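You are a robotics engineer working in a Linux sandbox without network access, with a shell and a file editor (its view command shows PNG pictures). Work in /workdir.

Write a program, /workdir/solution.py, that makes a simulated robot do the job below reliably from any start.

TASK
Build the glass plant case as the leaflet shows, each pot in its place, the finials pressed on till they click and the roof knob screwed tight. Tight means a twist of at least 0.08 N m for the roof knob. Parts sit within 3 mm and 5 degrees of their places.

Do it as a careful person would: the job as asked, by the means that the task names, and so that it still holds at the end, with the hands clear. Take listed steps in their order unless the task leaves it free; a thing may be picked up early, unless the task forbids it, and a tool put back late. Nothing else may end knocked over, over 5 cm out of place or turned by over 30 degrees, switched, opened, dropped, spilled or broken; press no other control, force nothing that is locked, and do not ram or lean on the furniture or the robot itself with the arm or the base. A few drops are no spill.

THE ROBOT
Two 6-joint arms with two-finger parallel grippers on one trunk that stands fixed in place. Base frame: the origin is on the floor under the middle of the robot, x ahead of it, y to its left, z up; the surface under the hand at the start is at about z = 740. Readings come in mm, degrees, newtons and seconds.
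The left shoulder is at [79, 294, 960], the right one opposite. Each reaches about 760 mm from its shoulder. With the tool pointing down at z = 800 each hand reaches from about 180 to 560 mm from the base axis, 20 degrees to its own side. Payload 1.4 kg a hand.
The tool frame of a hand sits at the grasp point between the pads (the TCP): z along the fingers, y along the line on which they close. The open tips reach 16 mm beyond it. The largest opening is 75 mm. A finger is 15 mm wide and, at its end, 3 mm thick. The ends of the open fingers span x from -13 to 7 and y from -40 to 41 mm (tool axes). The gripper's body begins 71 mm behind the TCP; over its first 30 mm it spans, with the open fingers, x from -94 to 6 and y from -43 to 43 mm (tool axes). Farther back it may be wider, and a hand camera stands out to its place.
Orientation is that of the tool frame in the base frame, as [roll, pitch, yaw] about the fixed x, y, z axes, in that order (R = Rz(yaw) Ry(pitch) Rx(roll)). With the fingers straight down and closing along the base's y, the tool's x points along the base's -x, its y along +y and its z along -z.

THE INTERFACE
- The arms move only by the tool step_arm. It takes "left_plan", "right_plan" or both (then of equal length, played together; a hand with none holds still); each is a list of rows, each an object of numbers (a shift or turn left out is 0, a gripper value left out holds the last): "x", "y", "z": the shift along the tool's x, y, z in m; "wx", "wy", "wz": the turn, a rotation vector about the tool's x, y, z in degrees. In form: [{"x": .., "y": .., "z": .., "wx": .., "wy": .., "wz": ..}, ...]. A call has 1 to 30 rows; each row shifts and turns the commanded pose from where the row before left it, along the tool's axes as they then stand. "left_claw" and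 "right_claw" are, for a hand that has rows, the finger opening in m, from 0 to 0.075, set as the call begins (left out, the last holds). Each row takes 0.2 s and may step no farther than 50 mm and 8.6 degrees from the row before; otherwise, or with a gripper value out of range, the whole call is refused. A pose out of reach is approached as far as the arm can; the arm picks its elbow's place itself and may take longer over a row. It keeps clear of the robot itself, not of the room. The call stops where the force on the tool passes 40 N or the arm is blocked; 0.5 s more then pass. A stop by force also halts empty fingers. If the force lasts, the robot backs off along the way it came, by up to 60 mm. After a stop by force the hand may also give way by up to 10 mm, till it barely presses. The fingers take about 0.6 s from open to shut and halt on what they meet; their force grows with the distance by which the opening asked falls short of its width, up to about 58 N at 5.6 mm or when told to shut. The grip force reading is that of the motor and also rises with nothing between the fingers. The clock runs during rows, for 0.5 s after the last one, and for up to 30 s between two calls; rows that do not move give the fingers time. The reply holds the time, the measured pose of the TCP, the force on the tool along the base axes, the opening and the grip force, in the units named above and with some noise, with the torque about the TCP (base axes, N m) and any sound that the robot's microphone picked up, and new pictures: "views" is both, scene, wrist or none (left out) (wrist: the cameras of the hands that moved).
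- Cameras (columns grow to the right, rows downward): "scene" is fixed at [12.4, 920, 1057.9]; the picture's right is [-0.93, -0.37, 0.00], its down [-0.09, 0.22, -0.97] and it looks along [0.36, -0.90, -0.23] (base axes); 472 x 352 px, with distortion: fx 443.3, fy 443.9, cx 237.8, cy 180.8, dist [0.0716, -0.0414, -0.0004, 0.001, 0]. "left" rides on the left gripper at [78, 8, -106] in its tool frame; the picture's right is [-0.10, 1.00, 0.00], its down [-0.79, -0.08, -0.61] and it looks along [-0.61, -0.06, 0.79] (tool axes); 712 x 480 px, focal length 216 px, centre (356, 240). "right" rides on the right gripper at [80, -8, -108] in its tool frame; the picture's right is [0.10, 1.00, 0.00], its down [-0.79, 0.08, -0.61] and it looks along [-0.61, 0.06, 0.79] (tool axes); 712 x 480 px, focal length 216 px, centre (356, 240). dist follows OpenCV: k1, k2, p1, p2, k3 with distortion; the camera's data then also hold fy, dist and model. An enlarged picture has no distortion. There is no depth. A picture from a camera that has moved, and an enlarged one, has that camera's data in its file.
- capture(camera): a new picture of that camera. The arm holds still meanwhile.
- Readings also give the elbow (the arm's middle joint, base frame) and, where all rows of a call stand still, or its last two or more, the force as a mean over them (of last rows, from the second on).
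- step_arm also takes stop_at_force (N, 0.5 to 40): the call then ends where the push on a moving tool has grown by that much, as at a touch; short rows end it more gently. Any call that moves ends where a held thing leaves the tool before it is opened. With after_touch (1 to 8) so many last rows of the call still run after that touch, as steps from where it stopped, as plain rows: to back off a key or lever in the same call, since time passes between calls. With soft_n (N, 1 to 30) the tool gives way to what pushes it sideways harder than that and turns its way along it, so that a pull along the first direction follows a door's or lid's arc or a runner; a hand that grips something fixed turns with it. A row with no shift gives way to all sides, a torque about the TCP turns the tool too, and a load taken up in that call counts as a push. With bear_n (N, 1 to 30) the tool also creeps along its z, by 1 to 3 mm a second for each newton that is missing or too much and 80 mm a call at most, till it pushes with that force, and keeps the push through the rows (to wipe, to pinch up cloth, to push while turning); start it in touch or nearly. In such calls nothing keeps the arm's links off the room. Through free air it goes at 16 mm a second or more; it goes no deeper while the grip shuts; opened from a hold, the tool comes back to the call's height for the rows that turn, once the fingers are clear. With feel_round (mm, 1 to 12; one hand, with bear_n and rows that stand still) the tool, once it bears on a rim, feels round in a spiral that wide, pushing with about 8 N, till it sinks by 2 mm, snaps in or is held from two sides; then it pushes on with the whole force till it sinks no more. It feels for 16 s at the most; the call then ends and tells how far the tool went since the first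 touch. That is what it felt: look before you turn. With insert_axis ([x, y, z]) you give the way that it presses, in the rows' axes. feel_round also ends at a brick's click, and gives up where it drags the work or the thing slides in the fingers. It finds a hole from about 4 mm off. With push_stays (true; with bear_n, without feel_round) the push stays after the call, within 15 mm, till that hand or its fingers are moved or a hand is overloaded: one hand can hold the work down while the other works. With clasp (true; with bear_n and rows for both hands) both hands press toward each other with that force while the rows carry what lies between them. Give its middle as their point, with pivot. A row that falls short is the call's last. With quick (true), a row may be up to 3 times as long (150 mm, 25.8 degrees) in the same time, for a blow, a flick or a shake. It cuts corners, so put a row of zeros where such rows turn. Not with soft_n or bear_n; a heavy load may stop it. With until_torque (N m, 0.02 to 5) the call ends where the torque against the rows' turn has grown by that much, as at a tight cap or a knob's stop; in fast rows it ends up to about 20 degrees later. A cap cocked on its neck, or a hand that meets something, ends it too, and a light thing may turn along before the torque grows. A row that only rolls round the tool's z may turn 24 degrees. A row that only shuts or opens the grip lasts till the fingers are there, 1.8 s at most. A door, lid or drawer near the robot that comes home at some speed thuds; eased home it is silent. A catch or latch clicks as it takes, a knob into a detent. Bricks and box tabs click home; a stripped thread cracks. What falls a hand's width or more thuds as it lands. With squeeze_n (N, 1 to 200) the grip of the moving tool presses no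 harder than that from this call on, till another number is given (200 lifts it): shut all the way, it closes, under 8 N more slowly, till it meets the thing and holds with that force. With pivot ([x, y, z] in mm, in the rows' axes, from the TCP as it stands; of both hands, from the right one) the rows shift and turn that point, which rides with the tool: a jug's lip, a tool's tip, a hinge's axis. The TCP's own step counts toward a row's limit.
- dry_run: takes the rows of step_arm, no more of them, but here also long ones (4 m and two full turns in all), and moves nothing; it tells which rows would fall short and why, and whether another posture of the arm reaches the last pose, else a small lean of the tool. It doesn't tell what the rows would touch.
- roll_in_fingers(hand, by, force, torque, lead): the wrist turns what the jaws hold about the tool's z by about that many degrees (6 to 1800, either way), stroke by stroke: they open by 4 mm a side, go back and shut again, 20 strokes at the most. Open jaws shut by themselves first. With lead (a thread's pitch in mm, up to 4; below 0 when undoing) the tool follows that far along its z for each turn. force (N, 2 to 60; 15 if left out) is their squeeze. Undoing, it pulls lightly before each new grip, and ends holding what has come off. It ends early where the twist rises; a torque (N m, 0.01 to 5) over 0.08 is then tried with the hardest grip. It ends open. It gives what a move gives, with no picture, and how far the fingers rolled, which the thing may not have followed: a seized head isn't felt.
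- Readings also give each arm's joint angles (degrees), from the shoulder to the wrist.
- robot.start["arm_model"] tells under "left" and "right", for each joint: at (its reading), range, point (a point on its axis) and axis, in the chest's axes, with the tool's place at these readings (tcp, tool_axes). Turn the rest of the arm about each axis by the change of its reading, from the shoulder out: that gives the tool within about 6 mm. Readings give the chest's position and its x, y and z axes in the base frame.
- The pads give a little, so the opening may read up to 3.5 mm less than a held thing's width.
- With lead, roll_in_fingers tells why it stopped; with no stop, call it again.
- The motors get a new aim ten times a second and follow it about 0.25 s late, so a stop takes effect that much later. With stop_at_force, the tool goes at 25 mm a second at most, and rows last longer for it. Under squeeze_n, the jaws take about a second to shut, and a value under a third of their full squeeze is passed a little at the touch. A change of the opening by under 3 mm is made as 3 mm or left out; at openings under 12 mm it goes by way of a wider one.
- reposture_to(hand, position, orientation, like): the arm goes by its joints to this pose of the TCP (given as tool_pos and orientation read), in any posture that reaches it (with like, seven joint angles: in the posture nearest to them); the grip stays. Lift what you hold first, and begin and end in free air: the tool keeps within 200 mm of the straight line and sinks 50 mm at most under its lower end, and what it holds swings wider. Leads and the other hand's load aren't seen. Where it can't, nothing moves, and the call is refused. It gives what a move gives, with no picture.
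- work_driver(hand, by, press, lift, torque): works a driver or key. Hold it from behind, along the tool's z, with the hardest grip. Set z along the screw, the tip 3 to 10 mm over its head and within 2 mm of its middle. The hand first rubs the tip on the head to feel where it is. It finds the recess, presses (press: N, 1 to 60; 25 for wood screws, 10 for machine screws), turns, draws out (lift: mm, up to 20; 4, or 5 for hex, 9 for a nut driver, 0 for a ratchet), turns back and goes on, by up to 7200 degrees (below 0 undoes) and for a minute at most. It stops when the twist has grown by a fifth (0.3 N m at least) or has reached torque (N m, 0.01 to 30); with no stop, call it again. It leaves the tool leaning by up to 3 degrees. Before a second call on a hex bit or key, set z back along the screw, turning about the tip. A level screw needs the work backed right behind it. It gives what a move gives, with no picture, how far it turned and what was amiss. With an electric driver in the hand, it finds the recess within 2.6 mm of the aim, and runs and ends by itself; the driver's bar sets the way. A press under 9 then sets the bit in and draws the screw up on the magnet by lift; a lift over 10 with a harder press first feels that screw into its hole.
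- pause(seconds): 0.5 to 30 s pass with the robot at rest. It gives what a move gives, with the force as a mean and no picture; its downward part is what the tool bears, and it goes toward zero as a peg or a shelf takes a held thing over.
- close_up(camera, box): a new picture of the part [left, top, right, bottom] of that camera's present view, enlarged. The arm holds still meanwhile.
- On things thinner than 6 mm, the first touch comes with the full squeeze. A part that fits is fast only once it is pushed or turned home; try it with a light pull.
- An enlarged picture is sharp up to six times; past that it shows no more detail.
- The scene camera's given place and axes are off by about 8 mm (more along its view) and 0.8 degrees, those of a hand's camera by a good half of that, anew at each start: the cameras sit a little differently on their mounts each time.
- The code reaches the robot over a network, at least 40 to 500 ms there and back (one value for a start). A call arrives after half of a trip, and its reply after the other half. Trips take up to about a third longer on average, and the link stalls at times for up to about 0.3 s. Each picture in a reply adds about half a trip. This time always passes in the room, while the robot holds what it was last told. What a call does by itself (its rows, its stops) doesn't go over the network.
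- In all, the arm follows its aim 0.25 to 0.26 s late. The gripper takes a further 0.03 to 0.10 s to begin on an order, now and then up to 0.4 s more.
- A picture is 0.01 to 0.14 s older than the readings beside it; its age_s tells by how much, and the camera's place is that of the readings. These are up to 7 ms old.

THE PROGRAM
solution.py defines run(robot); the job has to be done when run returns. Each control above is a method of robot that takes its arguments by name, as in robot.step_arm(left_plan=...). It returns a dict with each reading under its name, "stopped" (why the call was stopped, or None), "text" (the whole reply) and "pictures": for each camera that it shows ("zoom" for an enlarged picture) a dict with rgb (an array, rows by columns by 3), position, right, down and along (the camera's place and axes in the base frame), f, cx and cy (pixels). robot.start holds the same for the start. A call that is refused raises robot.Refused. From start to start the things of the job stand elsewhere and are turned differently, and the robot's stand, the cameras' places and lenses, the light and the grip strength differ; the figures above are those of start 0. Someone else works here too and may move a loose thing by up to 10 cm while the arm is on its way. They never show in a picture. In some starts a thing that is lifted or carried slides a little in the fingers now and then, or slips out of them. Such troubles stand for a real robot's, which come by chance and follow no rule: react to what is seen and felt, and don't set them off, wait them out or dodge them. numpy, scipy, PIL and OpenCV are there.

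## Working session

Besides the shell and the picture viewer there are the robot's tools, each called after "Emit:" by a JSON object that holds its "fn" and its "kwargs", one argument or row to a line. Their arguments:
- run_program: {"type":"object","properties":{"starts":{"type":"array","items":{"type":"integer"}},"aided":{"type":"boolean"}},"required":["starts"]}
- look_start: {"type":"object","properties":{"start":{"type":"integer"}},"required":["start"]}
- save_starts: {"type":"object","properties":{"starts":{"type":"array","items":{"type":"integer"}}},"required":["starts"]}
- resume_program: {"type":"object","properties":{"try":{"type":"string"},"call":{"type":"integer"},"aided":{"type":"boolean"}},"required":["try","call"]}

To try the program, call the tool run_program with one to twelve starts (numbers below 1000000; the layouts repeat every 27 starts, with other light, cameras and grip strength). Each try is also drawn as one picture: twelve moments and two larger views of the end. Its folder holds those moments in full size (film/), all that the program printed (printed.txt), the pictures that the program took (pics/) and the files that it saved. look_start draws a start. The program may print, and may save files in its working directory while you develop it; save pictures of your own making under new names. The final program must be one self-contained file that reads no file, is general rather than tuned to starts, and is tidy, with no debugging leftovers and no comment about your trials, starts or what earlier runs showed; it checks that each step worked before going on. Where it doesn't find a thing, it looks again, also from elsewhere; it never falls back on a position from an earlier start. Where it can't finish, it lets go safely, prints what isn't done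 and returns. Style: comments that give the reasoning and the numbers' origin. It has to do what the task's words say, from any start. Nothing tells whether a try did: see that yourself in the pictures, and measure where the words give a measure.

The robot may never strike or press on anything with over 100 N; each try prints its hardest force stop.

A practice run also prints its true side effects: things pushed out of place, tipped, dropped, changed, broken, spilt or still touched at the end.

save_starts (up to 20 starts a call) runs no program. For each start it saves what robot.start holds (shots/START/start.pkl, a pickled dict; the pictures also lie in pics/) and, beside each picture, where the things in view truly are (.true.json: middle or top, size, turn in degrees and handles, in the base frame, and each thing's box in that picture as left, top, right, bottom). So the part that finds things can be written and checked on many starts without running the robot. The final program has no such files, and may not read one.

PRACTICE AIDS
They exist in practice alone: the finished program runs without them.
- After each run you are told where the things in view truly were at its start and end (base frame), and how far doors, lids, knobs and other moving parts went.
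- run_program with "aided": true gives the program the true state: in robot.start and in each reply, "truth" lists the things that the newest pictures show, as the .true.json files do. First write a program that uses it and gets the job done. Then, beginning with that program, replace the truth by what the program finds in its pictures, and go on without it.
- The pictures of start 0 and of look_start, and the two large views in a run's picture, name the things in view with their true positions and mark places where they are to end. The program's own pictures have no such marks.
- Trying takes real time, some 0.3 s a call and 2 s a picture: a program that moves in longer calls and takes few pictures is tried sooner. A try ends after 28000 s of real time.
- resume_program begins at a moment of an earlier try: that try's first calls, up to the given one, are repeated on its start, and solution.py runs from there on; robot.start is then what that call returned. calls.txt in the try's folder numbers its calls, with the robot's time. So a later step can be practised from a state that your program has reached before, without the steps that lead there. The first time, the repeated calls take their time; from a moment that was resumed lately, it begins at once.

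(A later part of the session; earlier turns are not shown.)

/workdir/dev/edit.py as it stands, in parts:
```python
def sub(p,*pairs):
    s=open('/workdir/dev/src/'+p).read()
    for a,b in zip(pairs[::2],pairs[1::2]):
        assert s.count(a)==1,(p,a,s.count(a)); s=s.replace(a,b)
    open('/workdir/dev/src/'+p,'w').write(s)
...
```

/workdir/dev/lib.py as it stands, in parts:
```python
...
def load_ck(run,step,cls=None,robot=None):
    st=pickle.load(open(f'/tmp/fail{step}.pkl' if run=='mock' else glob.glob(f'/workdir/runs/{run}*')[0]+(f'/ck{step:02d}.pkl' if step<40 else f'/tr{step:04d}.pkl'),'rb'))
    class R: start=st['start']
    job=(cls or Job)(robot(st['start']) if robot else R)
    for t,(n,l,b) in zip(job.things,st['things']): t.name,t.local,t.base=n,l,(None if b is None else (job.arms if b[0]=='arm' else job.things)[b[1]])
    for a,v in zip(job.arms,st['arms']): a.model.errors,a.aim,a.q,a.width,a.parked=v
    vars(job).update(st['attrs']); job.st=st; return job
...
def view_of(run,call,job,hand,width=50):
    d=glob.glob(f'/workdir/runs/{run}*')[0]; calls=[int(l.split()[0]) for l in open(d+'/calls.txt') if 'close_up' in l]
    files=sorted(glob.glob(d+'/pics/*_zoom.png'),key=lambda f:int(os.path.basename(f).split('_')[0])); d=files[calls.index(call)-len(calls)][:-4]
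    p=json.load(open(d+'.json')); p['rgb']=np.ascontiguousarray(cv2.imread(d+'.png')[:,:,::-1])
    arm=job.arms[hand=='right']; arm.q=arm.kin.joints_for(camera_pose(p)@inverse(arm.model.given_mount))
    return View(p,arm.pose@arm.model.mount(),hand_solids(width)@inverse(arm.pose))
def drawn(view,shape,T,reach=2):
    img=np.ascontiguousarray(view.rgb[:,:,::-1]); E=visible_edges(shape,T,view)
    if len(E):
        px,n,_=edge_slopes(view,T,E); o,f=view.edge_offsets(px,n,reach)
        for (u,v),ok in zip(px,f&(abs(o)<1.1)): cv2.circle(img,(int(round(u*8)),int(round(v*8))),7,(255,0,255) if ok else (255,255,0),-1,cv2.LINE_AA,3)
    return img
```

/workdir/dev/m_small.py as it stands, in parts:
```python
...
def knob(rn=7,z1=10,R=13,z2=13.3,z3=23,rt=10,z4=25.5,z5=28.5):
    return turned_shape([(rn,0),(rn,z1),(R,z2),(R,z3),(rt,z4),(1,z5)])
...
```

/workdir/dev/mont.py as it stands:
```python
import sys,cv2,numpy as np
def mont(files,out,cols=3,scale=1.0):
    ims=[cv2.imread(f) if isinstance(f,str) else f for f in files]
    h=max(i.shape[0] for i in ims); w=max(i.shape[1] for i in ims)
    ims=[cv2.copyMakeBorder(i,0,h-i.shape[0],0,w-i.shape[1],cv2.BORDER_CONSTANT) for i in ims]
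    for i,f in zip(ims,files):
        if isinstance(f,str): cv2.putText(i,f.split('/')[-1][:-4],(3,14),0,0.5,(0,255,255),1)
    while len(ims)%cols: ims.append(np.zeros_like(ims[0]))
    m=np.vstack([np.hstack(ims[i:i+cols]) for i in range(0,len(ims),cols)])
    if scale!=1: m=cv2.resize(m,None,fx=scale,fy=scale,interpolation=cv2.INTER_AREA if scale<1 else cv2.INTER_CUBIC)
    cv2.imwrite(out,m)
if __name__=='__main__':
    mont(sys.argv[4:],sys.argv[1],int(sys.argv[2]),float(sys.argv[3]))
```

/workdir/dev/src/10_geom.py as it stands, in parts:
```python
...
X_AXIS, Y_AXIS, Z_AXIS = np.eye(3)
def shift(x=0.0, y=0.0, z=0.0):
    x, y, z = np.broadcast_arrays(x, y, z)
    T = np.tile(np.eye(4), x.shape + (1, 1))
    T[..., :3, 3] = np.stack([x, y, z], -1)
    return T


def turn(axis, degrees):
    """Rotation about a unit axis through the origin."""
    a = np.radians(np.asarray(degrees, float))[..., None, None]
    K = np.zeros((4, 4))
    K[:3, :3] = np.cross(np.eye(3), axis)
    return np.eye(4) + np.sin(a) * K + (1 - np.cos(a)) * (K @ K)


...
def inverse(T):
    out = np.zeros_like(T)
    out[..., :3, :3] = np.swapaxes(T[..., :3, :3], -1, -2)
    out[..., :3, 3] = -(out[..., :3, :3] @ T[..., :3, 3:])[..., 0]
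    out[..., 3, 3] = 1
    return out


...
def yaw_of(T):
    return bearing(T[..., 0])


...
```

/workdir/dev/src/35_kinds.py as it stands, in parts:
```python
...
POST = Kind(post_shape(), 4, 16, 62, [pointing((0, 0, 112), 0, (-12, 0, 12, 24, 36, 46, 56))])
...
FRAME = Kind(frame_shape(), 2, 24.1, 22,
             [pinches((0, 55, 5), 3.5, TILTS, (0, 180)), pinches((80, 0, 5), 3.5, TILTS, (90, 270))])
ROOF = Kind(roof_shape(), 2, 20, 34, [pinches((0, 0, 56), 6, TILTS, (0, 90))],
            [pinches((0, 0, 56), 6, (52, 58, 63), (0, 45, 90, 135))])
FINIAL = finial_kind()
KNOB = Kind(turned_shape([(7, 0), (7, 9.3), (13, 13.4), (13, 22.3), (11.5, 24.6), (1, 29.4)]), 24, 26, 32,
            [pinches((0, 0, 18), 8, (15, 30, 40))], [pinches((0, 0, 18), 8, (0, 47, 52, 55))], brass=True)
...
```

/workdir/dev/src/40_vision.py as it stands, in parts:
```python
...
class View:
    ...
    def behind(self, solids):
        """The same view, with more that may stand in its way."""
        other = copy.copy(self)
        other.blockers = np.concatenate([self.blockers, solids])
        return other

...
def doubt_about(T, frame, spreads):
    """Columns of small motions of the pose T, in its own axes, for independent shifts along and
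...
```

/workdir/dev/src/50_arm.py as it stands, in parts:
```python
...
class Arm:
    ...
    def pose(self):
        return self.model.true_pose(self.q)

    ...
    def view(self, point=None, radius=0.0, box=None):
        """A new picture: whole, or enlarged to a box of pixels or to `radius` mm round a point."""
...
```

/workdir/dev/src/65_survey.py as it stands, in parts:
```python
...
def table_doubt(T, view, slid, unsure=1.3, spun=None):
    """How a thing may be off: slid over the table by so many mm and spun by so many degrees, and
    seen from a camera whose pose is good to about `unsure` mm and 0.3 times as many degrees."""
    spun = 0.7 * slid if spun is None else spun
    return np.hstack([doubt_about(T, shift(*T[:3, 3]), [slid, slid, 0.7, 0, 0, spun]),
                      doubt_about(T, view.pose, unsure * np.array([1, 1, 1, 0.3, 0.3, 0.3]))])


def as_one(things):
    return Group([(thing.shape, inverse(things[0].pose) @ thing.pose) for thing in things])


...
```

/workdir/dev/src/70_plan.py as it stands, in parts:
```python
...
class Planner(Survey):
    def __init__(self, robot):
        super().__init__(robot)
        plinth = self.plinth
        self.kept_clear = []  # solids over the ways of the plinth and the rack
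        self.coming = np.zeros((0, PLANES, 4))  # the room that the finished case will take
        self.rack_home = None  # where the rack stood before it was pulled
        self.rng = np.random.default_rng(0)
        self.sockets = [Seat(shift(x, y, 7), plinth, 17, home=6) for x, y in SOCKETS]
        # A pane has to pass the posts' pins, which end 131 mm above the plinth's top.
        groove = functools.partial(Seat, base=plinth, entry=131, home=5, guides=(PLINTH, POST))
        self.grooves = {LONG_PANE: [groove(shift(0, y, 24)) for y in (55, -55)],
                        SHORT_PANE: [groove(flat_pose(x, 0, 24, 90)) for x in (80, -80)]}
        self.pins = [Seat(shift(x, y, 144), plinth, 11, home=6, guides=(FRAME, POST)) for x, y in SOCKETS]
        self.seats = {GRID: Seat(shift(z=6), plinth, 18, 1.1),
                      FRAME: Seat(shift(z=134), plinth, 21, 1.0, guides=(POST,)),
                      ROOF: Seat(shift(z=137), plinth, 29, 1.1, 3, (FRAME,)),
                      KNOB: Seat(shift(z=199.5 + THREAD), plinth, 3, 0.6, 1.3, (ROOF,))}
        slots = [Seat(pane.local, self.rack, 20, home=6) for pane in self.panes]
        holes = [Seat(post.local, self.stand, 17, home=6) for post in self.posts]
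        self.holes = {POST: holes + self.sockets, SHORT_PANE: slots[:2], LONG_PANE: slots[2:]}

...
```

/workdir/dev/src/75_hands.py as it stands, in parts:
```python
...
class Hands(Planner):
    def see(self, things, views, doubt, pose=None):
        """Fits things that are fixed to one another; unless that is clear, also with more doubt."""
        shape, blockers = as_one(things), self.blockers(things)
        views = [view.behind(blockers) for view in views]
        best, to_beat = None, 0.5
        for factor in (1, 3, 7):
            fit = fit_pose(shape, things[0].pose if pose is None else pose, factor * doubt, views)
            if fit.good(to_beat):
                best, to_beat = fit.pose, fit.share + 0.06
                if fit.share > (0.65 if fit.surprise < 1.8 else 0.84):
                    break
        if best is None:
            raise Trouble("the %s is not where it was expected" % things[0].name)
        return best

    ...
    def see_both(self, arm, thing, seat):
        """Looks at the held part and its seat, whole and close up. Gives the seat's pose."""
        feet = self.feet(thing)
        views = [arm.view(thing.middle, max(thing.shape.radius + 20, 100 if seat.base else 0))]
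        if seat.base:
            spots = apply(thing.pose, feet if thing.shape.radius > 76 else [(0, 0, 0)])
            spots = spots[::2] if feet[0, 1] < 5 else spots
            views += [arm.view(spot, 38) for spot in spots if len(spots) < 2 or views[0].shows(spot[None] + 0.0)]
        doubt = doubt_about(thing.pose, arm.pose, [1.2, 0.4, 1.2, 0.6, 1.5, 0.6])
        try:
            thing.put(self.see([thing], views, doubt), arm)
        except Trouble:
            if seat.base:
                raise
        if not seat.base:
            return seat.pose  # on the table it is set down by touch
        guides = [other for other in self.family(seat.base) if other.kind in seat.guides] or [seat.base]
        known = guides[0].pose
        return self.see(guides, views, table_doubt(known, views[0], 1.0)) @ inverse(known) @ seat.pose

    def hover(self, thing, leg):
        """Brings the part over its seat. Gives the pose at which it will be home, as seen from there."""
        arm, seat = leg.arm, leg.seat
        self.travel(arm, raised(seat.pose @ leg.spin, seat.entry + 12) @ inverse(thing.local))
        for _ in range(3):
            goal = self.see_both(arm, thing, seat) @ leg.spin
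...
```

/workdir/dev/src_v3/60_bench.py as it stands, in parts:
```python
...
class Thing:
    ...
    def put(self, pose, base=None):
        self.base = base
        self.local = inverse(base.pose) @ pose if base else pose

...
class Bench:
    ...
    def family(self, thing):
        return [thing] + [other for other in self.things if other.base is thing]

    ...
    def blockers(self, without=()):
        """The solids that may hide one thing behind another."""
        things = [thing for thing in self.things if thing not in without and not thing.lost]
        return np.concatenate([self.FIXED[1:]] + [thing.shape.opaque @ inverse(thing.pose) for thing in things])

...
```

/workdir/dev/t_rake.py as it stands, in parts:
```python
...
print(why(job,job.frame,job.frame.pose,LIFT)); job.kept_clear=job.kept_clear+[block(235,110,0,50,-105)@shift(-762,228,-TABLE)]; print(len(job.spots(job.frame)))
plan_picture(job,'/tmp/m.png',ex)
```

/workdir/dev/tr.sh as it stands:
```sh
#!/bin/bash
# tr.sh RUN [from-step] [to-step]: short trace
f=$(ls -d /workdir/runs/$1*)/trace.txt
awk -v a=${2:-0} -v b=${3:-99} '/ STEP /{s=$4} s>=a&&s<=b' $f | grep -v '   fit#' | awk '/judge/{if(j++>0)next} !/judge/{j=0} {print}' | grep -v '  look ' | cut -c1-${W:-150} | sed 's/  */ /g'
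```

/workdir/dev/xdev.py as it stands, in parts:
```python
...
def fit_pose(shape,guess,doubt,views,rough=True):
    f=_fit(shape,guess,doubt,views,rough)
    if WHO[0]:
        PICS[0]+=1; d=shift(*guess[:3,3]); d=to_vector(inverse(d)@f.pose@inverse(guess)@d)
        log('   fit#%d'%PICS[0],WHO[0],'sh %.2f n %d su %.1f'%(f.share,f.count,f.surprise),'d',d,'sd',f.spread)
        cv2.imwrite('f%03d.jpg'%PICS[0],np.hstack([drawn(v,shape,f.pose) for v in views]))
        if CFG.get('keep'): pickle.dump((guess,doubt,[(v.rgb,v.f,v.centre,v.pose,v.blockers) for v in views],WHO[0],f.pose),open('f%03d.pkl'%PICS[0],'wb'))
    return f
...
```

```bash
cd /workdir/dev/src; cat 40_vision.py 42_search.py; cat ../lib.py
```

```text
# ---------------------------------------------------------------------------------------------
# Seeing: a part is found by laying its edges on the edges of a picture
# ---------------------------------------------------------------------------------------------

DIRECTIONS = 8  # edge directions told apart in the coarse search


class View:
    """One picture, with the camera's pose and the solids that may stand in its way."""

    def __init__(self, picture, pose, blockers=()):
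        self.rgb = picture["rgb"]
        self.f = picture["f"]
        self.centre = np.array([picture["cx"], picture["cy"]]) - 0.5  # pixel 0 spans 0 to 1
        self.size = np.array(self.rgb.shape[1::-1])
        self.pose, self.eye = pose, pose[:3, 3]
        self.blockers = np.reshape(blockers, (-1, PLANES, 4))
        # The root evens out the contrast between dark and light parts.
        smooth = cv2.GaussianBlur(16 * np.sqrt(self.rgb.astype(np.float32) + 8), (0, 0), 0.9)
        self.dx = cv2.Sobel(smooth, -1, 1, 0, scale=0.125)
        self.dy = cv2.Sobel(smooth, -1, 0, 1, scale=0.125)
        # Most pixels show no edge, so the median gradient is the camera's grain.
        grain = np.median(np.sqrt((self.dx[::4, ::4] ** 2 + self.dy[::4, ::4] ** 2).sum(-1)))
        self.faint = max(2.2 * grain, 1.5)
        self.distances = self.distance_maps()
        self.glare = cv2.erode(self.rgb.min(2), np.ones((7, 7))) > 225  # white on white shows no edge

    def distance_maps(self):
        """For each direction, the pixels to the nearest edge that runs about that way."""
        dx, dy = (np.int16(8 * d) for d in (self.dx, self.dy))
        is_edge = cv2.Canny(dx, dy, 8 * self.faint, 14 * self.faint, L2gradient=True) > 0
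        rows, columns = np.nonzero(is_edge)
        gx, gy = self.dx[rows, columns], self.dy[rows, columns]
        angle = 0.5 * np.arctan2(2 * (gx * gy).sum(1), (gx * gx - gy * gy).sum(1)) + np.pi / 2
        maps = []
        for k in range(DIRECTIONS):
            off = (angle / np.pi * DIRECTIONS - k + DIRECTIONS / 2) % DIRECTIONS
            near = np.abs(off - DIRECTIONS / 2) < 0.95
            image = np.ones(is_edge.shape, np.uint8)
            image[rows[near], columns[near]] = 0
            maps.append(cv2.distanceTransform(image, cv2.DIST_L2, 3))
        return np.minimum(maps, 1e3).astype(np.float16)

    def behind(self, solids):
        """The same view, with more that may stand in its way."""
        other = copy.copy(self)
        other.blockers = np.concatenate([self.blockers, solids])
        return other

    def pixels(self, points):
        """Pixels of points in the camera's frame."""
        return points[..., :2] / np.maximum(points[..., 2:], 1e-3) * self.f + self.centre

    def inside(self, pixels, border=3):
        return ((pixels > border) & (pixels < self.size - 1 - border)).all(-1)

    def shows(self, points):
        """Which points are in the picture and not hidden. The blockers are grown a little, since
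        they are only known to a millimetre or so."""
        local = apply(inverse(self.pose), points)
        shown = self.inside(self.pixels(local)) & (local[:, 2] > 20)
        shown[shown] = ~hidden(self.blockers, self.eye, points[shown], 0.8)
        return shown

    def colours(self, points):
        """The shares of red, green and blue at those of the points that the picture shows."""
        shown = self.shows(points)
        columns, rows = self.pixels(apply(inverse(self.pose), points[shown])).round().astype(int).T
        rgb = self.rgb[rows, columns] + 6.0  # so that black counts as grey
        return shown, rgb / rgb.sum(1, keepdims=True)

    def trace(self, T, edges):
        """Camera coordinates, pixels and picture directions of the edges of a part at T."""
        seen_from = inverse(self.pose) @ T
        points = apply(seen_from, edges[:, :3])
        along = edges[:, 3:] @ np.swapaxes(seen_from[..., :3, :3], -1, -2)
        across = along[..., :2] * points[..., 2:] - points[..., :2] * along[..., 2:]
        return points, self.pixels(points), across

    def edge_distance(self, pixels, directions):
        angle = np.arctan2(directions[..., 1], directions[..., 0])
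        k = np.round(angle / np.pi * DIRECTIONS).astype(int) % DIRECTIONS
        at = np.clip(pixels + 0.5, 0, self.size - 1).astype(int)
        return self.distances[k, at[..., 1], at[..., 0]].astype(np.float32)

    def edge_offsets(self, pixels, normals, reach):
        """For each sample, the sub-pixel way along its normal to the likeliest edge, and whether
        there is one."""
        steps = np.arange(-reach - 1, reach + 1.1, 0.5)
        at = (pixels[:, None] + steps[:, None] * normals[:, None]).astype(np.float32)
        dx, dy = (cv2.remap(d, at, None, cv2.INTER_CUBIC) for d in (self.dx, self.dy))
        nx, ny = normals[:, 0, None, None], normals[:, 1, None, None]
        across, along = norm(dx * nx + dy * ny, axis=2), norm(dx * ny - dy * nx, axis=2)
        before, here, after = across[:, :-2], across[:, 1:-1], across[:, 2:]
        peak = (here >= before) & (here > after) & (here > self.faint) & (here > 1.7 * along[:, 1:-1])
        liking = peak * here / (here + 3 * self.faint) * np.exp(-1.5 * (steps[1:-1] / reach) ** 2)
        row, best = np.arange(len(pixels)), liking.argmax(1)
        a, b, c = before[row, best], here[row, best], after[row, best]
        return steps[best + 1] + 0.25 * (a - c) / np.minimum(a - 2 * b + c, -1e-6), peak[row, best]


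def visible_edges(shape, T, view):
    """The edge samples of a shape at T which this view should show."""
    edges = shape.edges_from(place_of(inverse(T), view.eye))
    points, _, across = view.trace(T, edges)
    edges = edges[norm(across, axis=1) > 0.2 * points[:, 2]]  # not those seen end on
    return edges[view.shows(apply(T, edges[:, :3]))]


def doubt_about(T, frame, spreads):
    """Columns of small motions of the pose T, in its own axes, for independent shifts along and
    turns about the axes of another frame."""
    relative = inverse(T) @ frame
    R, p = relative[:3, :3], relative[:3, 3]
    columns = np.zeros((6, 6))
    columns[:3, :3] = columns[3:, 3:] = R
    columns[:3, 3:] = np.radians(np.cross(p, R.T).T)
    return columns * spreads


def support(view, poses, edges, slack):
    """For each pose, the share of the samples that have an edge within about `slack` mm."""
    points, pixels, across = view.trace(poses, edges)
    allowed = np.maximum(slack * view.f / np.maximum(points[..., 2], 20), 1.8)
    near = np.maximum(1 - (view.edge_distance(pixels, across) / allowed) ** 2, 0)
    return np.where(view.inside(pixels) & (points[..., 2] > 20), near, 0.2).mean(-1)


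def thinned(rows, count):
    return rows[np.linspace(0, len(rows) - 1, min(count, len(rows))).astype(int)]


def edge_slopes(view, T, edges):
    """Pixels and normals of edge samples, and how a small motion of T moves them along the normal."""
    points, pixels, across = view.trace(T, edges)
    normals = unit(np.c_[-across[:, 1], across[:, 0]])
    pull = np.c_[normals, -(normals * points[:, :2]).sum(1) / points[:, 2]] * view.f / points[:, 2:]
    pull = pull @ view.pose[:3, :3].T @ T[:3, :3]
    return pixels, normals, np.c_[pull, np.radians(np.cross(edges[:, :3], pull))]


def settle_roughly(shape, guess, root, views):
    """Random search with a shrinking tolerance, so that no nearby wrong edge holds the fit.
    A pose is guess @ from_vector(root @ u), with u of unit spread. Gives the best few u."""
    sets = [(view, thinned(visible_edges(shape, guess, view), 110)) for view in views]
    sets = [(view, edges) for view, edges in sets if len(edges) > 5]
    if not sets:
        return np.zeros((1, 6))
    moves = np.vstack([edge_slopes(view, guess, edges)[2] @ root * view.trace(guess, edges)[0][:, 2:]
                       / view.f for view, edges in sets])  # mm per unit of u
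    stiffness = moves.T @ moves / len(moves)
    slack = max(0.6 * np.sqrt(np.trace(stiffness)), 0.6)
    rng = np.random.default_rng(0)
    u = np.vstack([np.zeros(6), 1.2 * rng.standard_normal((900, 6))])
    while True:
        poses = guess @ from_vector(u @ root.T)
        score = sum(len(edges) * support(view, poses, edges, slack) for view, edges in sets)
        u = u[np.argsort(0.004 * (u ** 2).sum(1) - score / len(moves))]
        if slack <= 0.6:
            return u[:1]
        slack = max(0.55 * slack, 0.6)
        step = np.linalg.cholesky(np.linalg.inv(8 * stiffness / slack ** 2 + 3 * np.eye(6)))
        u = np.vstack([u[:25], np.repeat(u[:25], 16, 0) + rng.standard_normal((400, 6)) @ step.T])


class Fit:
    """A fitted pose. `share` of the visible edge samples (`count` of them) lie on picture edges;
    `information` is what the pictures alone tell about the pose, `spread` what doubt is left."""

    def __init__(self, pose, share=0.0, count=0, information=None, spread=None, surprise=0.0):
        self.pose, self.share, self.count = pose, share, count
        self.information, self.spread, self.surprise = information, spread, surprise

    def good(self, share=0.5, count=25):
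        return self.share >= share and self.count >= count and self.surprise < 5


def fit_pose(shape, guess, doubt, views, rough=True):
    """The pose near `guess` at which the shape's edges lie best on the views' edges. The columns
    of `doubt` say how the guess may be wrong."""
    root = np.linalg.cholesky(doubt @ doubt.T + 1e-6 * np.eye(6))
    u = settle_roughly(shape, guess, root, views)[0] if rough else np.zeros(6)
    for reach in (5, 3.5, 2.5, 2):
        T = guess @ from_vector(root @ u)
        matches, total = [], 0
        for view in views:
            edges = visible_edges(shape, T, view)
            if len(edges):
                pixels, normals, _ = edge_slopes(view, T, edges)
                offsets, found = view.edge_offsets(pixels, normals, reach)
                matches.append((view, edges[found], (pixels + offsets[:, None] * normals)[found]))
                total += (found | ~view.glare[tuple(pixels.round().astype(int).T[::-1])]).sum()
        if sum(len(edges) for _, edges, _ in matches) < 6:
            return Fit(guess)
        for _ in range(3):
            T = guess @ from_vector(root @ u)
            misses, slopes = [], []
            for view, edges, targets in matches:
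                pixels, normals, slope = edge_slopes(view, T, edges)
                misses.append(((pixels - targets) * normals).sum(1))
                slopes.append(slope)
            miss, slope = np.concatenate(misses), np.vstack(slopes)
            # Neighbouring samples err together, so each counts as good to only 1.2 pixels.
            weight = 1 / (1 + (miss / (0.3 * reach)) ** 2) / 1.2 ** 2
            information = slope.T @ (slope * weight[:, None])
            stiffness = root.T @ information @ root + np.eye(6)
            u = u - np.linalg.solve(stiffness, root.T @ slope.T @ (weight * miss) + u)
    count = int((np.abs(miss) < 1.1).sum())
    spread = np.sqrt(np.diag(root @ np.linalg.inv(stiffness) @ root.T))
    return Fit(guess @ from_vector(root @ u), count / total, count, information, spread, norm(u))


def plan_edges(shape, stance):
    """Sparse edges for the coarse search: what shows from above, at a few heights only."""
    edges = moved_edges(stance, shape.edges_from(place_of(inverse(stance), (0, 0, 600))))
    edges[:, 2] = 6 * np.round(edges[:, 2] / 6)
    return thinned(edges[np.isin(edges[:, 2], thinned(np.sort(edges[:, 2]), 9))], 70)


def outline_colours(shape, T, view):
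    """The colours just inside and just outside the outline of a turned shape."""
    eye = place_of(inverse(T), view.eye)
    edges = shape.turned.outline(eye)
    inwards = unit(np.cross(edges[:, 3:], edges[:, :3] - eye))
    inwards *= np.sign((inwards * (shape.middle - edges[:, :3])).sum(1, keepdims=True))
    return [view.colours(apply(T, edges[:, :3] + depth * inwards))[1] for depth in (2.0, -3.0)]


class Search:
    """Maps of a part of the table, made from some views, in which things are looked for."""

    CELL = 4.0

    def __init__(self, views, slack=5.0, middle=(470, 40), half=(370, 680)):
        self.views, self.slack = views, slack
        steps = [np.arange(m - h, m + h, self.CELL) for m, h in zip(middle, half)]
        self.cells = np.stack(np.meshgrid(*steps, [TABLE], indexing="ij"), -1)[:, :, 0]
        self.size = self.cells.shape[:2]
        self.levels, self.edge_maps = {}, {}

    def level(self, z):
        """For each view, the cells that it shows at this height, and where it shows them."""
        if z not in self.levels:
            self.levels[z] = []
            for view in self.views:
                cells = self.cells.reshape(-1, 3) + (0, 0, z)
                shown = np.flatnonzero(view.shows(cells))
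                points = apply(inverse(view.pose), cells[shown]).astype(np.float32)
                allowed = np.maximum(self.slack * view.f / norm(points, axis=1), 1.8)
                self.levels[z].append((view, shown, points, view.pixels(points), allowed))
        return self.levels[z]

    def edge_map(self, z, heading, slope):
        """For each cell, how near to it the views show an edge of this height and direction."""
        total = np.full(np.prod(self.size), 0.02, np.float32)  # an unseen cell counts a little
        weight = np.full(len(total), 0.1, np.float32)
        for view, shown, points, pixels, allowed in self.level(z):
            along = (turn(Z_AXIS, heading) @ turn(Y_AXIS, -slope))[:3, 0] @ view.pose[:3, :3]
            across = along[:2] * points[:, 2:] - points[:, :2] * along[2]
            total[shown] += np.maximum(1 - (view.edge_distance(pixels, across) / allowed) ** 2, 0)
            weight[shown] += 1
        return (total / weight).reshape(self.size)

    def places(self, edges, yaws, count, liking=1.0):
        """The best few distinct poses on the table for a set of edges."""
        peaks, step = [], 180 / DIRECTIONS
        for yaw in yaws:
            score = np.zeros(self.size, np.float32)
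            for x, y, z, *along in moved_edges(turn(Z_AXIS, yaw), edges):
                dx, dy, dz = np.multiply(along, -1 if along[2] < 0 else 1)
                slope = 30 * round(np.degrees(np.arcsin(min(dz, 1))) / 30)
                heading = step * round(np.degrees(np.arctan2(dy, dx)) / step)
                heading = 0 if slope == 90 else heading % (360 if slope else 180)
                (i0, i1), (j0, j1) = ((max(k, 0), n + min(k, 0)) for k, n in
                                      zip((round(x / self.CELL), round(y / self.CELL)), self.size))
                key = (round(z), heading, slope)
                if key not in self.edge_maps:
                    self.edge_maps[key] = self.edge_map(*key)
                if i0 < i1 and j0 < j1:
                    rows, columns = (slice(n - b, n - a) for n, a, b in zip(self.size, (i0, j0), (i1, j1)))
                    score[rows, columns] += self.edge_maps[key][i0:i1, j0:j1]
            score *= liking
            score[score < cv2.dilate(score, np.ones((7, 7)))] = 0
            for index in np.argpartition(-score, count, axis=None)[:count]:
                peaks.append((score.flat[index], *self.cells.reshape(-1, 3)[index, :2], yaw))
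        chosen = []
        for score, x, y, yaw in sorted(peaks, reverse=True):
            turns = [abs(wrapped(yaw - c)) for a, b, c in chosen if np.hypot(x - a, y - b) < 16]
            if score > 0 and len(chosen) < count and len(turns) < 3 and min(turns, default=90) > 20:
                chosen.append((x, y, yaw))
        return [flat_pose(x, y, TABLE, yaw) for x, y, yaw in chosen]

    def colour_maps(self, z):
        """For each view, the colour of each cell at this height; NaN where it isn't shown."""
        maps = np.full((len(self.views), np.prod(self.size), 3), np.nan, np.float32)
        for colours, view in zip(maps, self.views):
            shown, found = view.colours(self.cells.reshape(-1, 3) + (0, 0, z))
            colours[shown] = found
        return maps.reshape(-1, *self.size, 3)

    def brass(self, z):
        """How much yellower than its surroundings each cell is at this height."""
        maps = self.colour_maps(z)
        yellow = np.minimum(maps[..., 0], 1.25 * maps[..., 1]) - maps[..., 2]
        mean = np.nansum(yellow, 0) / np.maximum(np.isfinite(yellow).sum(0), 1)
        mean = mean.astype(np.float32)
        # Opening with a square wider than a finial or the knob leaves only their surroundings.
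        around = cv2.morphologyEx(mean, cv2.MORPH_OPEN, np.ones((11, 11)))
        return cv2.GaussianBlur(mean - around, (0, 0), 1.0)

    def mat(self):
        """The corners of the work mat, anticlockwise. Its colour is the commonest on the table."""
        maps = self.colour_maps(0)
        middle = (np.abs(self.cells[..., :2] - (480, 50)) < (170, 350)).all(-1)
        plain = np.zeros(self.size, np.uint8)
        for colours in maps:
            if np.isfinite(colours[middle]).sum() > 6000:
                plain |= norm(colours - np.nanmedian(colours[middle], 0), axis=-1) < 0.03
        _, labels, stats, _ = cv2.connectedComponentsWithStats(cv2.erode(plain, np.ones((3, 3))))
        largest = 1 + stats[1:, cv2.CC_STAT_AREA].argmax()
        return cv2.convexHull(self.cells[labels == largest][:, :2].astype(np.float32))[:, 0].astype(float)
import os,glob
os.environ.setdefault('OMP_NUM_THREADS','1'); os.environ.setdefault('OPENBLAS_NUM_THREADS','1')
import pickle,sys,time
sys.path.insert(0,'/workdir/dev')
for f in sorted(glob.glob('/workdir/dev/src/[0-8]*.py')): exec(compile(open(f).read(),f,'exec'))
from mont import mont
np.set_printoptions(precision=2,suppress=True,linewidth=200)
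def load_ck(run,step,cls=None,robot=None):
    st=pickle.load(open(f'/tmp/fail{step}.pkl' if run=='mock' else glob.glob(f'/workdir/runs/{run}*')[0]+(f'/ck{step:02d}.pkl' if step<40 else f'/tr{step:04d}.pkl'),'rb'))
    class R: start=st['start']
    job=(cls or Job)(robot(st['start']) if robot else R)
    for t,(n,l,b) in zip(job.things,st['things']): t.name,t.local,t.base=n,l,(None if b is None else (job.arms if b[0]=='arm' else job.things)[b[1]])
    for a,v in zip(job.arms,st['arms']): a.model.errors,a.aim,a.q,a.width,a.parked=v
    vars(job).update(st['attrs']); job.st=st; return job
def plan_picture(job,name='/tmp/plan.png',extra=()):
    img=np.full((700,1300,3),255,np.uint8); px=lambda p:np.int32(np.c_[650-p[:,1],830-p[:,0]])
    cv2.polylines(img,[px(job.mat)],True,(0,160,0))
    for t,T,c in [(t,t.pose,(0,0,0)) for t in job.things if not t.lost]+list(extra):
        p=px(apply(T,t.shape.hull)); cv2.polylines(img,[cv2.convexHull(p)],True,c); cv2.putText(img,t.name[:6],tuple(p.mean(0).astype(int)-(20,0)),0,.4,(200,0,0))
    cv2.imwrite(name,img)
import json
def view_of(run,call,job,hand,width=50):
    d=glob.glob(f'/workdir/runs/{run}*')[0]; calls=[int(l.split()[0]) for l in open(d+'/calls.txt') if 'close_up' in l]
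    files=sorted(glob.glob(d+'/pics/*_zoom.png'),key=lambda f:int(os.path.basename(f).split('_')[0])); d=files[calls.index(call)-len(calls)][:-4]
    p=json.load(open(d+'.json')); p['rgb']=np.ascontiguousarray(cv2.imread(d+'.png')[:,:,::-1])
    arm=job.arms[hand=='right']; arm.q=arm.kin.joints_for(camera_pose(p)@inverse(arm.model.given_mount))
    return View(p,arm.pose@arm.model.mount(),hand_solids(width)@inverse(arm.pose))
def drawn(view,shape,T,reach=2):
    img=np.ascontiguousarray(view.rgb[:,:,::-1]); E=visible_edges(shape,T,view)
    if len(E):
        px,n,_=edge_slopes(view,T,E); o,f=view.edge_offsets(px,n,reach)
        for (u,v),ok in zip(px,f&(abs(o)<1.1)): cv2.circle(img,(int(round(u*8)),int(round(v*8))),7,(255,0,255) if ok else (255,255,0),-1,cv2.LINE_AA,3)
    return img
```

```bash
cd /workdir/dev; cat > t_knobseat.py <<'EOF'
from lib import *
import sys
for run,ck,pairs in (('036',717,((716,717),(721,722),(731,732))),('034',697,((684,685),(693,694)))):
  for pair in pairs:
    job=load_ck(run,ck if run=='034' else {716:717,721:732,731:732}[pair[0]])
    arm=[a for a in job.arms if job.knob.base is a] or [job.arms[0]]
    d=glob.glob(f'/workdir/runs/{run}*')[0]
    line=[l for l in open(d+'/calls.txt') if l.split()[0]==str(pair[0])][0]
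    hand='left' if 'left' in line else 'right'
    views=[view_of(run,c,job,hand,26) for c in pair]
    job.roof.put(job.seats[ROOF].pose@inverse(job.seats[ROOF].local)@shift(z=137)@turn(Z_AXIS,yaw_of(job.roof.local)) ,job.plinth)
    seat=job.seats[KNOB]
    arm=job.arms[hand=='right']
    if job.knob.base in job.arms:
        doubt = doubt_about(job.knob.pose, arm.pose, [1.2, 0.4, 1.2, 0.6, 1.5, 0.6])
        try: job.knob.put(job.see([job.knob],views,doubt),arm)
        except Trouble as e: print(e)
    print(run,pair,hand,'knob',job.knob.pose[:3,3],'seat',seat.pose[:3,3])
    for kinds in ((ROOF,),(FRAME,FINIAL),(FRAME,FINIAL,ROOF),(FRAME,FINIAL,POST,ROOF)):
        guides=[t for t in job.family(job.plinth) if t.kind in kinds]
        vs=[v.behind(job.blockers(guides)) for v in views]
        known=guides[0].pose
        for factor in (1,3):
            fit=fit_pose(as_one(guides),known,factor*table_doubt(known,views[0],1.0),vs)
            goal=fit.pose@inverse(known)@seat.pose
            roof = goal @ inverse(seat.pose) @ job.roof.pose
            vr=[v.behind(job.blockers([job.roof])) for v in views]
            f2=fit_pose(ROOF.shape, roof, np.diag([0.8,0.8,0.3,0.1,0.1,0.5]), vr)
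            g2=f2.pose@inverse(job.roof.pose)@seat.pose
            print('  ',len(guides),factor,'share %.2f n %d sur %.1f'%(fit.share,fit.count,fit.surprise),goal[:3,3]-seat.pose[:3,3],' roof: %.2f %d %.1f'%(f2.share,f2.count,f2.surprise),g2[:3,3]-seat.pose[:3,3])
EOF
./py t_knobseat.py
```

```text
the knob is not where it was expected
036 (716, 717) right knob [414.68  63.23 959.25] seat [412.58  62.82 944.7 ]
   1 1 share 0.18 n 75 sur 2.5 [-2.72  1.   -1.82]  roof: 0.18 80 0.5 [-2.67  0.86 -1.82]
   1 3 share 0.23 n 100 sur 3.2 [ 5.5   3.63 11.51]  roof: 0.23 103 0.5 [ 5.53  3.61 11.5 ]
   5 1 share 0.15 n 84 sur 3.4 [ 3.87 -5.15 -1.25]  roof: 0.11 50 2.1 [ 2.64 -5.81 -1.48]
   5 3 share 0.22 n 107 sur 3.4 [ -3.94 -12.83  -2.31]  roof: 0.11 46 1.9 [ -3.13 -14.15  -2.26]
   6 1 share 0.14 n 142 sur 2.7 [-2.17 -0.42  0.72]  roof: 0.17 78 2.0 [-3.41 -0.93  0.48]
   6 3 share 0.19 n 187 sur 2.9 [  2.42 -15.1   -1.74]  roof: 0.15 65 0.3 [  2.52 -15.08  -1.79]
   10 1 share 0.12 n 131 sur 2.9 [-3.01 -0.81 -1.28]  roof: 0.19 82 3.0 [-2.53  0.29 -1.11]
   10 3 share 0.22 n 246 sur 2.9 [  0.46 -14.44  -3.64]  roof: 0.13 49 2.4 [  1.43 -15.99  -3.53]
the knob is not where it was expected
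036 (721, 722) right knob [417.25  63.4  945.47] seat [413.49  62.71 944.7 ]
   1 1 share 0.16 n 69 sur 1.8 [-1.88 -0.69 -1.26]  roof: 0.15 66 0.4 [-1.82 -0.64 -1.18]
   1 3 share 0.31 n 128 sur 4.0 [14.56 -6.1  12.8 ]  roof: 0.32 132 0.7 [14.69 -6.26 12.76]
   5 1 share 0.18 n 96 sur 3.1 [ 0.97 -4.76  2.16]  roof: 0.13 57 2.2 [ 2.11 -5.92  2.39]
   5 3 share 0.39 n 241 sur 4.6 [ 8.6  -8.21  1.72]  roof: 0.17 86 2.6 [ 7.58 -9.89  1.61]
   6 1 share 0.12 n 117 sur 2.3 [-0.1  -0.01 -3.18]  roof: 0.15 53 0.3 [ 0.06  0.17 -3.17]
   6 3 share 0.20 n 200 sur 3.3 [  7.2  -12.2   -5.81]  roof: 0.15 61 1.5 [  7.8  -13.13  -5.76]
   10 1 share 0.13 n 128 sur 2.6 [-0.49  0.2  -2.91]  roof: 0.16 56 0.2 [-0.38  0.12 -2.91]
   10 3 share 0.19 n 213 sur 3.3 [ 8.72  0.98 15.16]  roof: 0.27 113 0.6 [ 8.75  0.99 15.14]
the knob is not where it was expected
036 (731, 732) right knob [417.25  63.4  945.47] seat [413.49  62.71 944.7 ]
   1 1 share 0.29 n 136 sur 3.1 [-2.95  1.07  3.34]  roof: 0.29 136 0.6 [-3.23  0.97  3.48]
   1 3 share 0.28 n 142 sur 2.2 [-7.83 -0.2   6.11]  roof: 0.28 144 0.4 [-8.   -0.25  6.17]
   5 1 share 0.20 n 115 sur 3.4 [ 0.73 -6.09  1.76]  roof: 0.25 120 2.9 [ 1.83 -5.05  2.03]
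   5 3 share 0.32 n 199 sur 3.4 [  2.33 -13.87   4.78]  roof: 0.25 132 1.7 [  1.74 -13.14   4.69]
   6 1 share 0.16 n 162 sur 1.9 [ 1.77 -0.62  1.12]  roof: 0.22 102 1.1 [ 1.5  -0.76  1.17]
   6 3 share 0.25 n 273 sur 3.5 [  2.76 -14.87   5.9 ]  roof: 0.18 95 1.7 [  1.85 -15.12   5.69]
   10 1 share 0.15 n 167 sur 1.9 [ 2.21 -1.87  0.89]  roof: 0.23 106 1.6 [ 1.61 -0.81  0.93]
   10 3 share 0.28 n 355 sur 3.5 [  2.57 -12.94   4.25]  roof: 0.27 140 1.6 [  2.59 -12.94   4.13]
034 (684, 685) right knob [352.95  73.52 944.5 ] seat [352.95  73.52 944.7 ]
   1 1 share 0.18 n 79 sur 2.9 [ 1.8   2.79 -1.14]  roof: 0.19 84 1.2 [ 2.02  2.62 -1.3 ]
   1 3 share 0.37 n 152 sur 3.2 [10.96  2.17 -2.6 ]  roof: 0.35 143 0.4 [11.12  2.21 -2.64]
   5 1 share 0.19 n 71 sur 1.6 [-0.53  2.36  0.59]  roof: 0.18 78 2.5 [0.35 2.62 0.43]
   5 3 share 0.37 n 220 sur 2.8 [ 3.84  2.03 12.9 ]  roof: 0.26 87 2.6 [ 3.91  4.09 12.72]
   6 1 share 0.16 n 133 sur 1.7 [-0.34  2.62  0.5 ]  roof: 0.19 79 2.5 [0.56 2.65 0.3 ]
   6 3 share 0.39 n 339 sur 3.5 [-0.06  0.81 10.69]  roof: 0.33 118 0.9 [-0.06  0.91 10.74]
   10 1 share 0.20 n 200 sur 2.3 [0.29 2.17 0.46]  roof: 0.17 72 2.7 [1.77 3.52 0.75]
   10 3 share 0.30 n 329 sur 3.3 [-2.58  8.13 10.  ]  roof: 0.36 160 3.1 [-3.29  8.22 10.7 ]
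034 (693, 694) right knob [352.95  73.52 944.5 ] seat [352.95  73.52 944.7 ]
   1 1 share 0.24 n 117 sur 3.0 [4.95 1.77 1.74]  roof: 0.27 127 2.0 [5.78 1.58 1.62]
   1 3 share 0.39 n 183 sur 3.0 [ 9.37  1.33 -2.34]  roof: 0.40 185 0.3 [ 9.44  1.32 -2.4 ]
   5 1 share 0.15 n 75 sur 1.8 [-0.63  1.18 -2.5 ]  roof: 0.14 65 2.6 [ 1.07  0.45 -2.19]
   5 3 share 0.32 n 239 sur 3.4 [ 0.17  3.68 15.42]  roof: 0.27 110 1.8 [ 0.01  5.09 15.31]
   6 1 share 0.18 n 181 sur 2.6 [3.6  2.71 1.68]  roof: 0.25 120 0.6 [3.86 2.62 1.59]
   6 3 share 0.29 n 300 sur 3.0 [-0.09  1.2   9.94]  roof: 0.26 114 0.6 [0.01 1.25 9.83]
   10 1 share 0.16 n 200 sur 1.9 [ 1.82  1.8  -0.53]  roof: 0.21 105 1.4 [ 2.53  2.09 -0.42]
   10 3 share 0.29 n 351 sur 3.0 [-0.69  0.54  9.94]  roof: 0.24 107 1.1 [-0.9   0.45  9.97]
```

```bash
cd /workdir; grep -E '^ *(716|717|721) ' runs/036*/calls.txt | cut -c1-200; W=150 dev/tr.sh 036 | tail -30
```

```text
716 1206.0 s close_up
717 1206.4 s close_up
721 1214.1 s close_up
[652 938s] judge finial 0.74 [ 326.47 -232.49 746.68] [0.56 0.34 0.1 ]
[668 957s] lowered h 2.3 lag 7.6 F [-1.1 -0.2 4.2]
[670 960s] leg finial right from [348. -14. 904.] lean 15 to [348. -14. 904.] lean 15 plinth
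[678 974s] ! step_arm None ['heard: snap']
[680 978s] STEP 22 the roof
[680 978s] leg roof right from [567. -67. 807.] lean 30 to [407. 61. 944.] lean 30 plinth
[682 980s] judge roof 0.91 [571.24 -66.2 742.36] None
[702 1002s] lowered h -0.7 lag 5.1 F [1.2 1.6 7.4]
[705 1007s] STEP 23 the knob
[705 1007s] leg knob left from [350. 546. 767.] lean 30 to [408. 60. 971.] lean 30 plinth
[708 1011s] judge knob 0.87 [358.94 543.47 737.45] [0.56 0.35 0.09]
[717 1021s] TROUBLE the roof is not where it was expected
[719 1024s] judge plinth 0.83 [413.49 62.63 740.41] None
[719 1024s] leg knob left from [404. 140. 946.] lean 29 to [409. 61. 971.] lean 30 plinth
[730 1036s] lowered h -0.3 lag 6.2 F [ 0.3 -0.8 7.9]
[732 1038s] TROUBLE the roof is not where it was expected
[735 1044s] judge plinth 0.91 [413.05 63.37 739.62] None
[735 1044s] leg knob left from [351. 66. 952.] lean 15 to [409. 61. 971.] lean 30 plinth
[744 1054s] lowered h -0.1 lag 6.5 F [-0.4 -1. 9.5]
[746 1056s] TROUBLE the roof is not where it was expected
[749 1062s] judge plinth 0.81 [413.1 63.34 739.83] None
[749 1062s] leg knob left from [403. 141. 947.] lean 29 to [409. 61. 971.] lean 30 plinth
[752 1066s] TROUBLE the roof is not where it was expected
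[754 1069s] judge plinth 0.75 [411.79 62.14 739.58] None
[754 1069s] leg knob left from [403. 141. 946.] lean 28 to [408. 60. 971.] lean 30 plinth
[757 1073s] TROUBLE the roof is not where it was expected
[759 1076s] judge plinth 0.81 [412.88 62.31 739.91] None
[759 1076s] leg knob left from [403. 141. 947.] lean 29 to [409. 60. 971.] lean 30 plinth
[766 1085s] lowered h 0.2 lag 6.7 F [ 0. -2. 9.4]
[772 1092s] TROUBLE the roof is not where it was expected
```

```bash
cd /workdir; W=150 dev/tr.sh 034 | grep 'leg knob' | tail -3; cd dev; sed -i "s/    hand='left' if 'left' in line else 'right'/    hand={'036':'left','034':sys.argv[1]}[run]/" t_knobseat.py; H=$(W=150 ./tr.sh 034 | grep 'leg knob' | tail -1 | awk '{print $5}'); echo $H; ./py t_knobseat.py $H
```

```text
[61 147s] leg knob left from [356. 61. 767.] lean 15 to [362. 509. 767.] lean 15 table
[673 1687s] leg knob left from [362. 509. 767.] lean 15 to [351. 74. 971.] lean 15 plinth
[697 1749s] leg knob left from [349. 77. 971.] lean 30 to [352. 78. 971.] lean 30 plinth
left
036 (716, 717) left knob [414.73  63.57 958.99] seat [412.58  62.82 944.7 ]
   1 1 share 0.49 n 240 sur 2.2 [2.99 0.58 1.96]  roof: 0.49 240 0.3 [3.03 0.6  1.96]
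   1 3 share 0.49 n 238 sur 0.8 [3.07 0.62 1.94]  roof: 0.49 240 0.0 [3.07 0.61 1.94]
   5 1 share 0.71 n 391 sur 1.6 [2.33 1.04 1.46]  roof: 0.50 242 1.8 [3.16 0.71 1.78]
   5 3 share 0.71 n 390 sur 0.6 [2.46 1.04 1.53]  roof: 0.50 241 1.5 [3.18 0.71 1.82]
   6 1 share 0.61 n 632 sur 2.9 [3.11 0.65 1.88]  roof: 0.48 232 1.2 [3.14 0.61 1.93]
   6 3 share 0.60 n 628 sur 1.0 [3.15 0.66 1.88]  roof: 0.48 232 1.3 [3.15 0.61 1.93]
   10 1 share 0.59 n 651 sur 2.9 [3.16 0.69 1.83]  roof: 0.48 232 1.2 [3.17 0.62 1.91]
   10 3 share 0.59 n 654 sur 1.0 [3.2  0.7  1.83]  roof: 0.48 231 1.3 [3.17 0.62 1.91]
036 (721, 722) left knob [414.46  64.06 960.73] seat [413.49  62.71 944.7 ]
   1 1 share 0.52 n 258 sur 1.8 [2.14 0.41 1.58]  roof: 0.52 259 0.2 [2.18 0.41 1.57]
   1 3 share 0.52 n 259 sur 0.6 [2.19 0.41 1.56]  roof: 0.52 259 0.1 [2.21 0.41 1.55]
   5 1 share 0.73 n 396 sur 1.0 [1.27 0.93 1.11]  roof: 0.52 262 2.1 [2.22 0.47 1.45]
   5 3 share 0.73 n 397 sur 0.4 [1.31 0.96 1.15]  roof: 0.52 263 2.0 [2.23 0.47 1.46]
   6 1 share 0.58 n 609 sur 2.4 [1.93 0.42 1.74]  roof: 0.51 253 1.7 [2.23 0.41 1.62]
   6 3 share 0.59 n 615 sur 0.8 [1.94 0.43 1.75]  roof: 0.51 253 1.8 [2.23 0.41 1.62]
   10 1 share 0.58 n 665 sur 2.4 [1.93 0.43 1.73]  roof: 0.51 253 1.6 [2.23 0.41 1.61]
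   10 3 share 0.58 n 663 sur 0.8 [1.96 0.43 1.73]  roof: 0.51 253 1.7 [2.24 0.42 1.61]
036 (731, 732) left knob [416.41  63.3  946.12] seat [413.49  62.71 944.7 ]
   1 1 share 0.50 n 212 sur 1.5 [2.44 0.44 0.14]  roof: 0.50 217 0.4 [2.58 0.5  0.11]
   1 3 share 0.44 n 192 sur 1.5 [0.63 0.15 0.34]  roof: 0.45 196 0.2 [0.65 0.12 0.35]
   5 1 share 0.73 n 389 sur 1.2 [ 1.54  1.1  -0.05]  roof: 0.49 213 1.8 [2.63 0.57 0.14]
   5 3 share 0.73 n 392 sur 0.4 [ 1.59  1.15 -0.02]  roof: 0.50 215 1.8 [2.63 0.58 0.16]
   6 1 share 0.53 n 520 sur 1.1 [1.64 0.29 0.04]  roof: 0.49 210 1.4 [2.59 0.48 0.15]
   6 3 share 0.54 n 525 sur 0.4 [ 1.65  0.23 -0.03]  roof: 0.48 208 1.5 [2.6  0.46 0.11]
   10 1 share 0.54 n 577 sur 1.2 [ 1.67  0.27 -0.04]  roof: 0.49 209 1.5 [2.61 0.47 0.11]
   10 3 share 0.54 n 570 sur 0.4 [ 1.63  0.3  -0.12]  roof: 0.48 205 1.6 [2.62 0.46 0.08]
034 (684, 685) left knob [352.95  73.52 944.5 ] seat [352.95  73.52 944.7 ]
   1 1 share 0.77 n 300 sur 3.2 [4.51 2.96 1.18]  roof: 0.77 301 0.3 [4.54 2.96 1.17]
   1 3 share 0.77 n 301 sur 1.1 [4.57 2.96 1.18]  roof: 0.77 301 0.1 [4.58 2.96 1.17]
   5 1 share 0.74 n 407 sur 2.1 [3.04 1.52 0.5 ]  roof: 0.77 301 3.4 [4.65 2.87 1.08]
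   5 3 share 0.75 n 414 sur 0.9 [3.27 1.85 0.68]  roof: 0.78 306 2.7 [4.72 2.91 1.07]
   6 1 share 0.48 n 476 sur 2.8 [3.24 2.57 0.33]  roof: 0.77 302 3.1 [4.76 3.05 0.93]
   6 3 share 0.49 n 442 sur 1.2 [ 2.31 -0.2   0.02]  roof: 0.34 127 1.5 [ 2.36  0.08 -0.2 ]
   10 1 share 0.50 n 611 sur 2.1 [2.31 2.71 0.59]  roof: 0.76 298 3.3 [4.56 3.   1.05]
   10 3 share 0.55 n 685 sur 1.3 [3.82 2.18 0.94]  roof: 0.75 294 2.4 [4.81 2.91 1.08]
034 (693, 694) left knob [352.95  73.52 944.5 ] seat [352.95  73.52 944.7 ]
   1 1 share 0.67 n 306 sur 2.9 [ 3.84  2.28 -0.65]  roof: 0.70 318 0.6 [ 3.91  2.33 -0.65]
   1 3 share 0.70 n 318 sur 1.1 [ 3.96  2.35 -0.64]  roof: 0.70 319 0.0 [ 3.96  2.35 -0.64]
   5 1 share 0.72 n 402 sur 2.0 [ 2.2   0.93 -1.02]  roof: 0.69 313 3.4 [ 3.89  2.21 -0.65]
   5 3 share 0.72 n 402 sur 0.7 [ 2.28  0.91 -0.97]  roof: 0.70 318 3.4 [ 3.92  2.2  -0.62]
   6 1 share 0.56 n 589 sur 4.9 [ 3.64  2.28 -0.19]  roof: 0.63 288 3.2 [ 4.21  2.34 -0.65]
   6 3 share 0.58 n 610 sur 1.8 [ 3.65  2.4  -0.23]  roof: 0.63 288 3.1 [ 4.43  2.36 -0.9 ]
   10 1 share 0.54 n 691 sur 3.2 [ 2.87  1.75 -0.55]  roof: 0.68 307 2.4 [ 4.02  2.31 -0.59]
   10 3 share 0.53 n 677 sur 1.1 [ 2.98  2.06 -0.68]  roof: 0.68 312 2.3 [ 4.05  2.35 -0.64]
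```

```bash
cd /workdir/dev; cat > e1.py <<'EOF'
from edit import *
sub('75_hands.py','''        known = guides[0].pose
        return self.see(guides, views, table_doubt(known, views[0], 1.0)) @ inverse(known) @ seat.pose
''','''        known = guides[0].pose
        off = self.see(guides, views, table_doubt(known, views[0], 1.0)) @ inverse(known)
        if seat is self.seats[KNOB]:  # the roof has a little play on the frame
            views = [view.behind(self.blockers([self.roof])) for view in views]
            play = np.diag([1.2, 1.2, 0.3, 0.1, 0.1, 0.5])
            off = fit_pose(ROOF.shape, off @ self.roof.pose, play, views).pose @ inverse(self.roof.pose)
        return off @ seat.pose
''','''        best, to_beat = None, 0.5
''','''        best, to_beat = None, 0.38 if things[0] is self.roof else 0.5  # its white ribs fade against the case
''')
sub('70_plan.py','3, 0.6, 1.3, (ROOF,))','3, 0.6, 1.3, (FRAME, FINIAL))')
EOF
cat edit.py | head -20; ./py e1.py
cat > t2.py <<'EOF'
from lib import *
job=load_ck('036',717)
views=[view_of('036',c,job,'left',26) for c in (716,717)]
arm=job.arms[0]
doubt = doubt_about(job.knob.pose, arm.pose, [1.2, 0.4, 1.2, 0.6, 1.5, 0.6])
job.knob.put(job.see([job.knob],views,doubt),arm)
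vs=[v.behind(job.blockers([job.roof])) for v in views]
T=job.see([job.roof],views,table_doubt(job.roof.pose,views[0],1.0))
for i,v in enumerate(vs): cv2.imwrite(f'/tmp/a{i}.png',drawn(v,ROOF.shape,T))
img=vs[0].rgb; print(np.percentile(img.reshape(-1,3),[50,90,99],axis=0))
mont('/tmp/m.png',2,1,['/tmp/a0.png','/tmp/a1.png'])
EOF
./py t2.py
```

```text
def sub(p,*pairs):
    s=open('/workdir/dev/src/'+p).read()
    for a,b in zip(pairs[::2],pairs[1::2]):
        assert s.count(a)==1,(p,a,s.count(a)); s=s.replace(a,b)
    open('/workdir/dev/src/'+p,'w').write(s)
def between_marks(p,a,b,new):
    s=open('/workdir/dev/src/'+p).read(); i=s.index(a); j=s.index(b,i) if b else len(s)
    open('/workdir/dev/src/'+p,'w').write(s[:i]+new+s[j:])
[[148. 135. 101.]
 [255. 222. 204.]
 [255. 230. 206.]][ WARN:0@0.856] global loadsave.cpp:275 findDecoder imread_('t'): can't open/read file: check file path/integrity
[ WARN:0@0.856] global loadsave.cpp:275 findDecoder imread_('m'): can't open/read file: check file path/integrity
[ WARN:0@0.856] global loadsave.cpp:275 findDecoder imread_('p'): can't open/read file: check file path/integrity
[ WARN:0@0.856] global loadsave.cpp:275 findDecoder imread_('m'): can't open/read file: check file path/integrity
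[ WARN:0@0.856] global loadsave.cpp:275 findDecoder imread_('p'): can't open/read file: check file path/integrity
[ WARN:0@0.856] global loadsave.cpp:275 findDecoder imread_('n'): can't open/read file: check file path/integrity
[ WARN:0@0.856] global loadsave.cpp:275 findDecoder imread_('g'): can't open/read file: check file path/integrity
Traceback (most recent call last):
  File "/workdir/dev/t2.py", line 11, in <module>
    mont('/tmp/m.png',2,1,['/tmp/a0.png','/tmp/a1.png'])
    ~~~~^^^^^^^^^^^^^^^^^^^^^^^^^^^^^^^^^^^^^^^^^^^^^^^^
  File "/workdir/dev/mont.py", line 4, in mont
    h=max(i.shape[0] for i in ims); w=max(i.shape[1] for i in ims)
  File "/workdir/dev/mont.py", line 4, in <genexpr>
    h=max(i.shape[0] for i in ims); w=max(i.shape[1] for i in ims)
          ^^^^^^^
AttributeError: 'NoneType' object has no attribute 'shape'
```

```bash
cd /workdir/dev; python3 mont.py /tmp/m.png 2 1 /tmp/a0.png /tmp/a1.png
```

```text
(no output)
```

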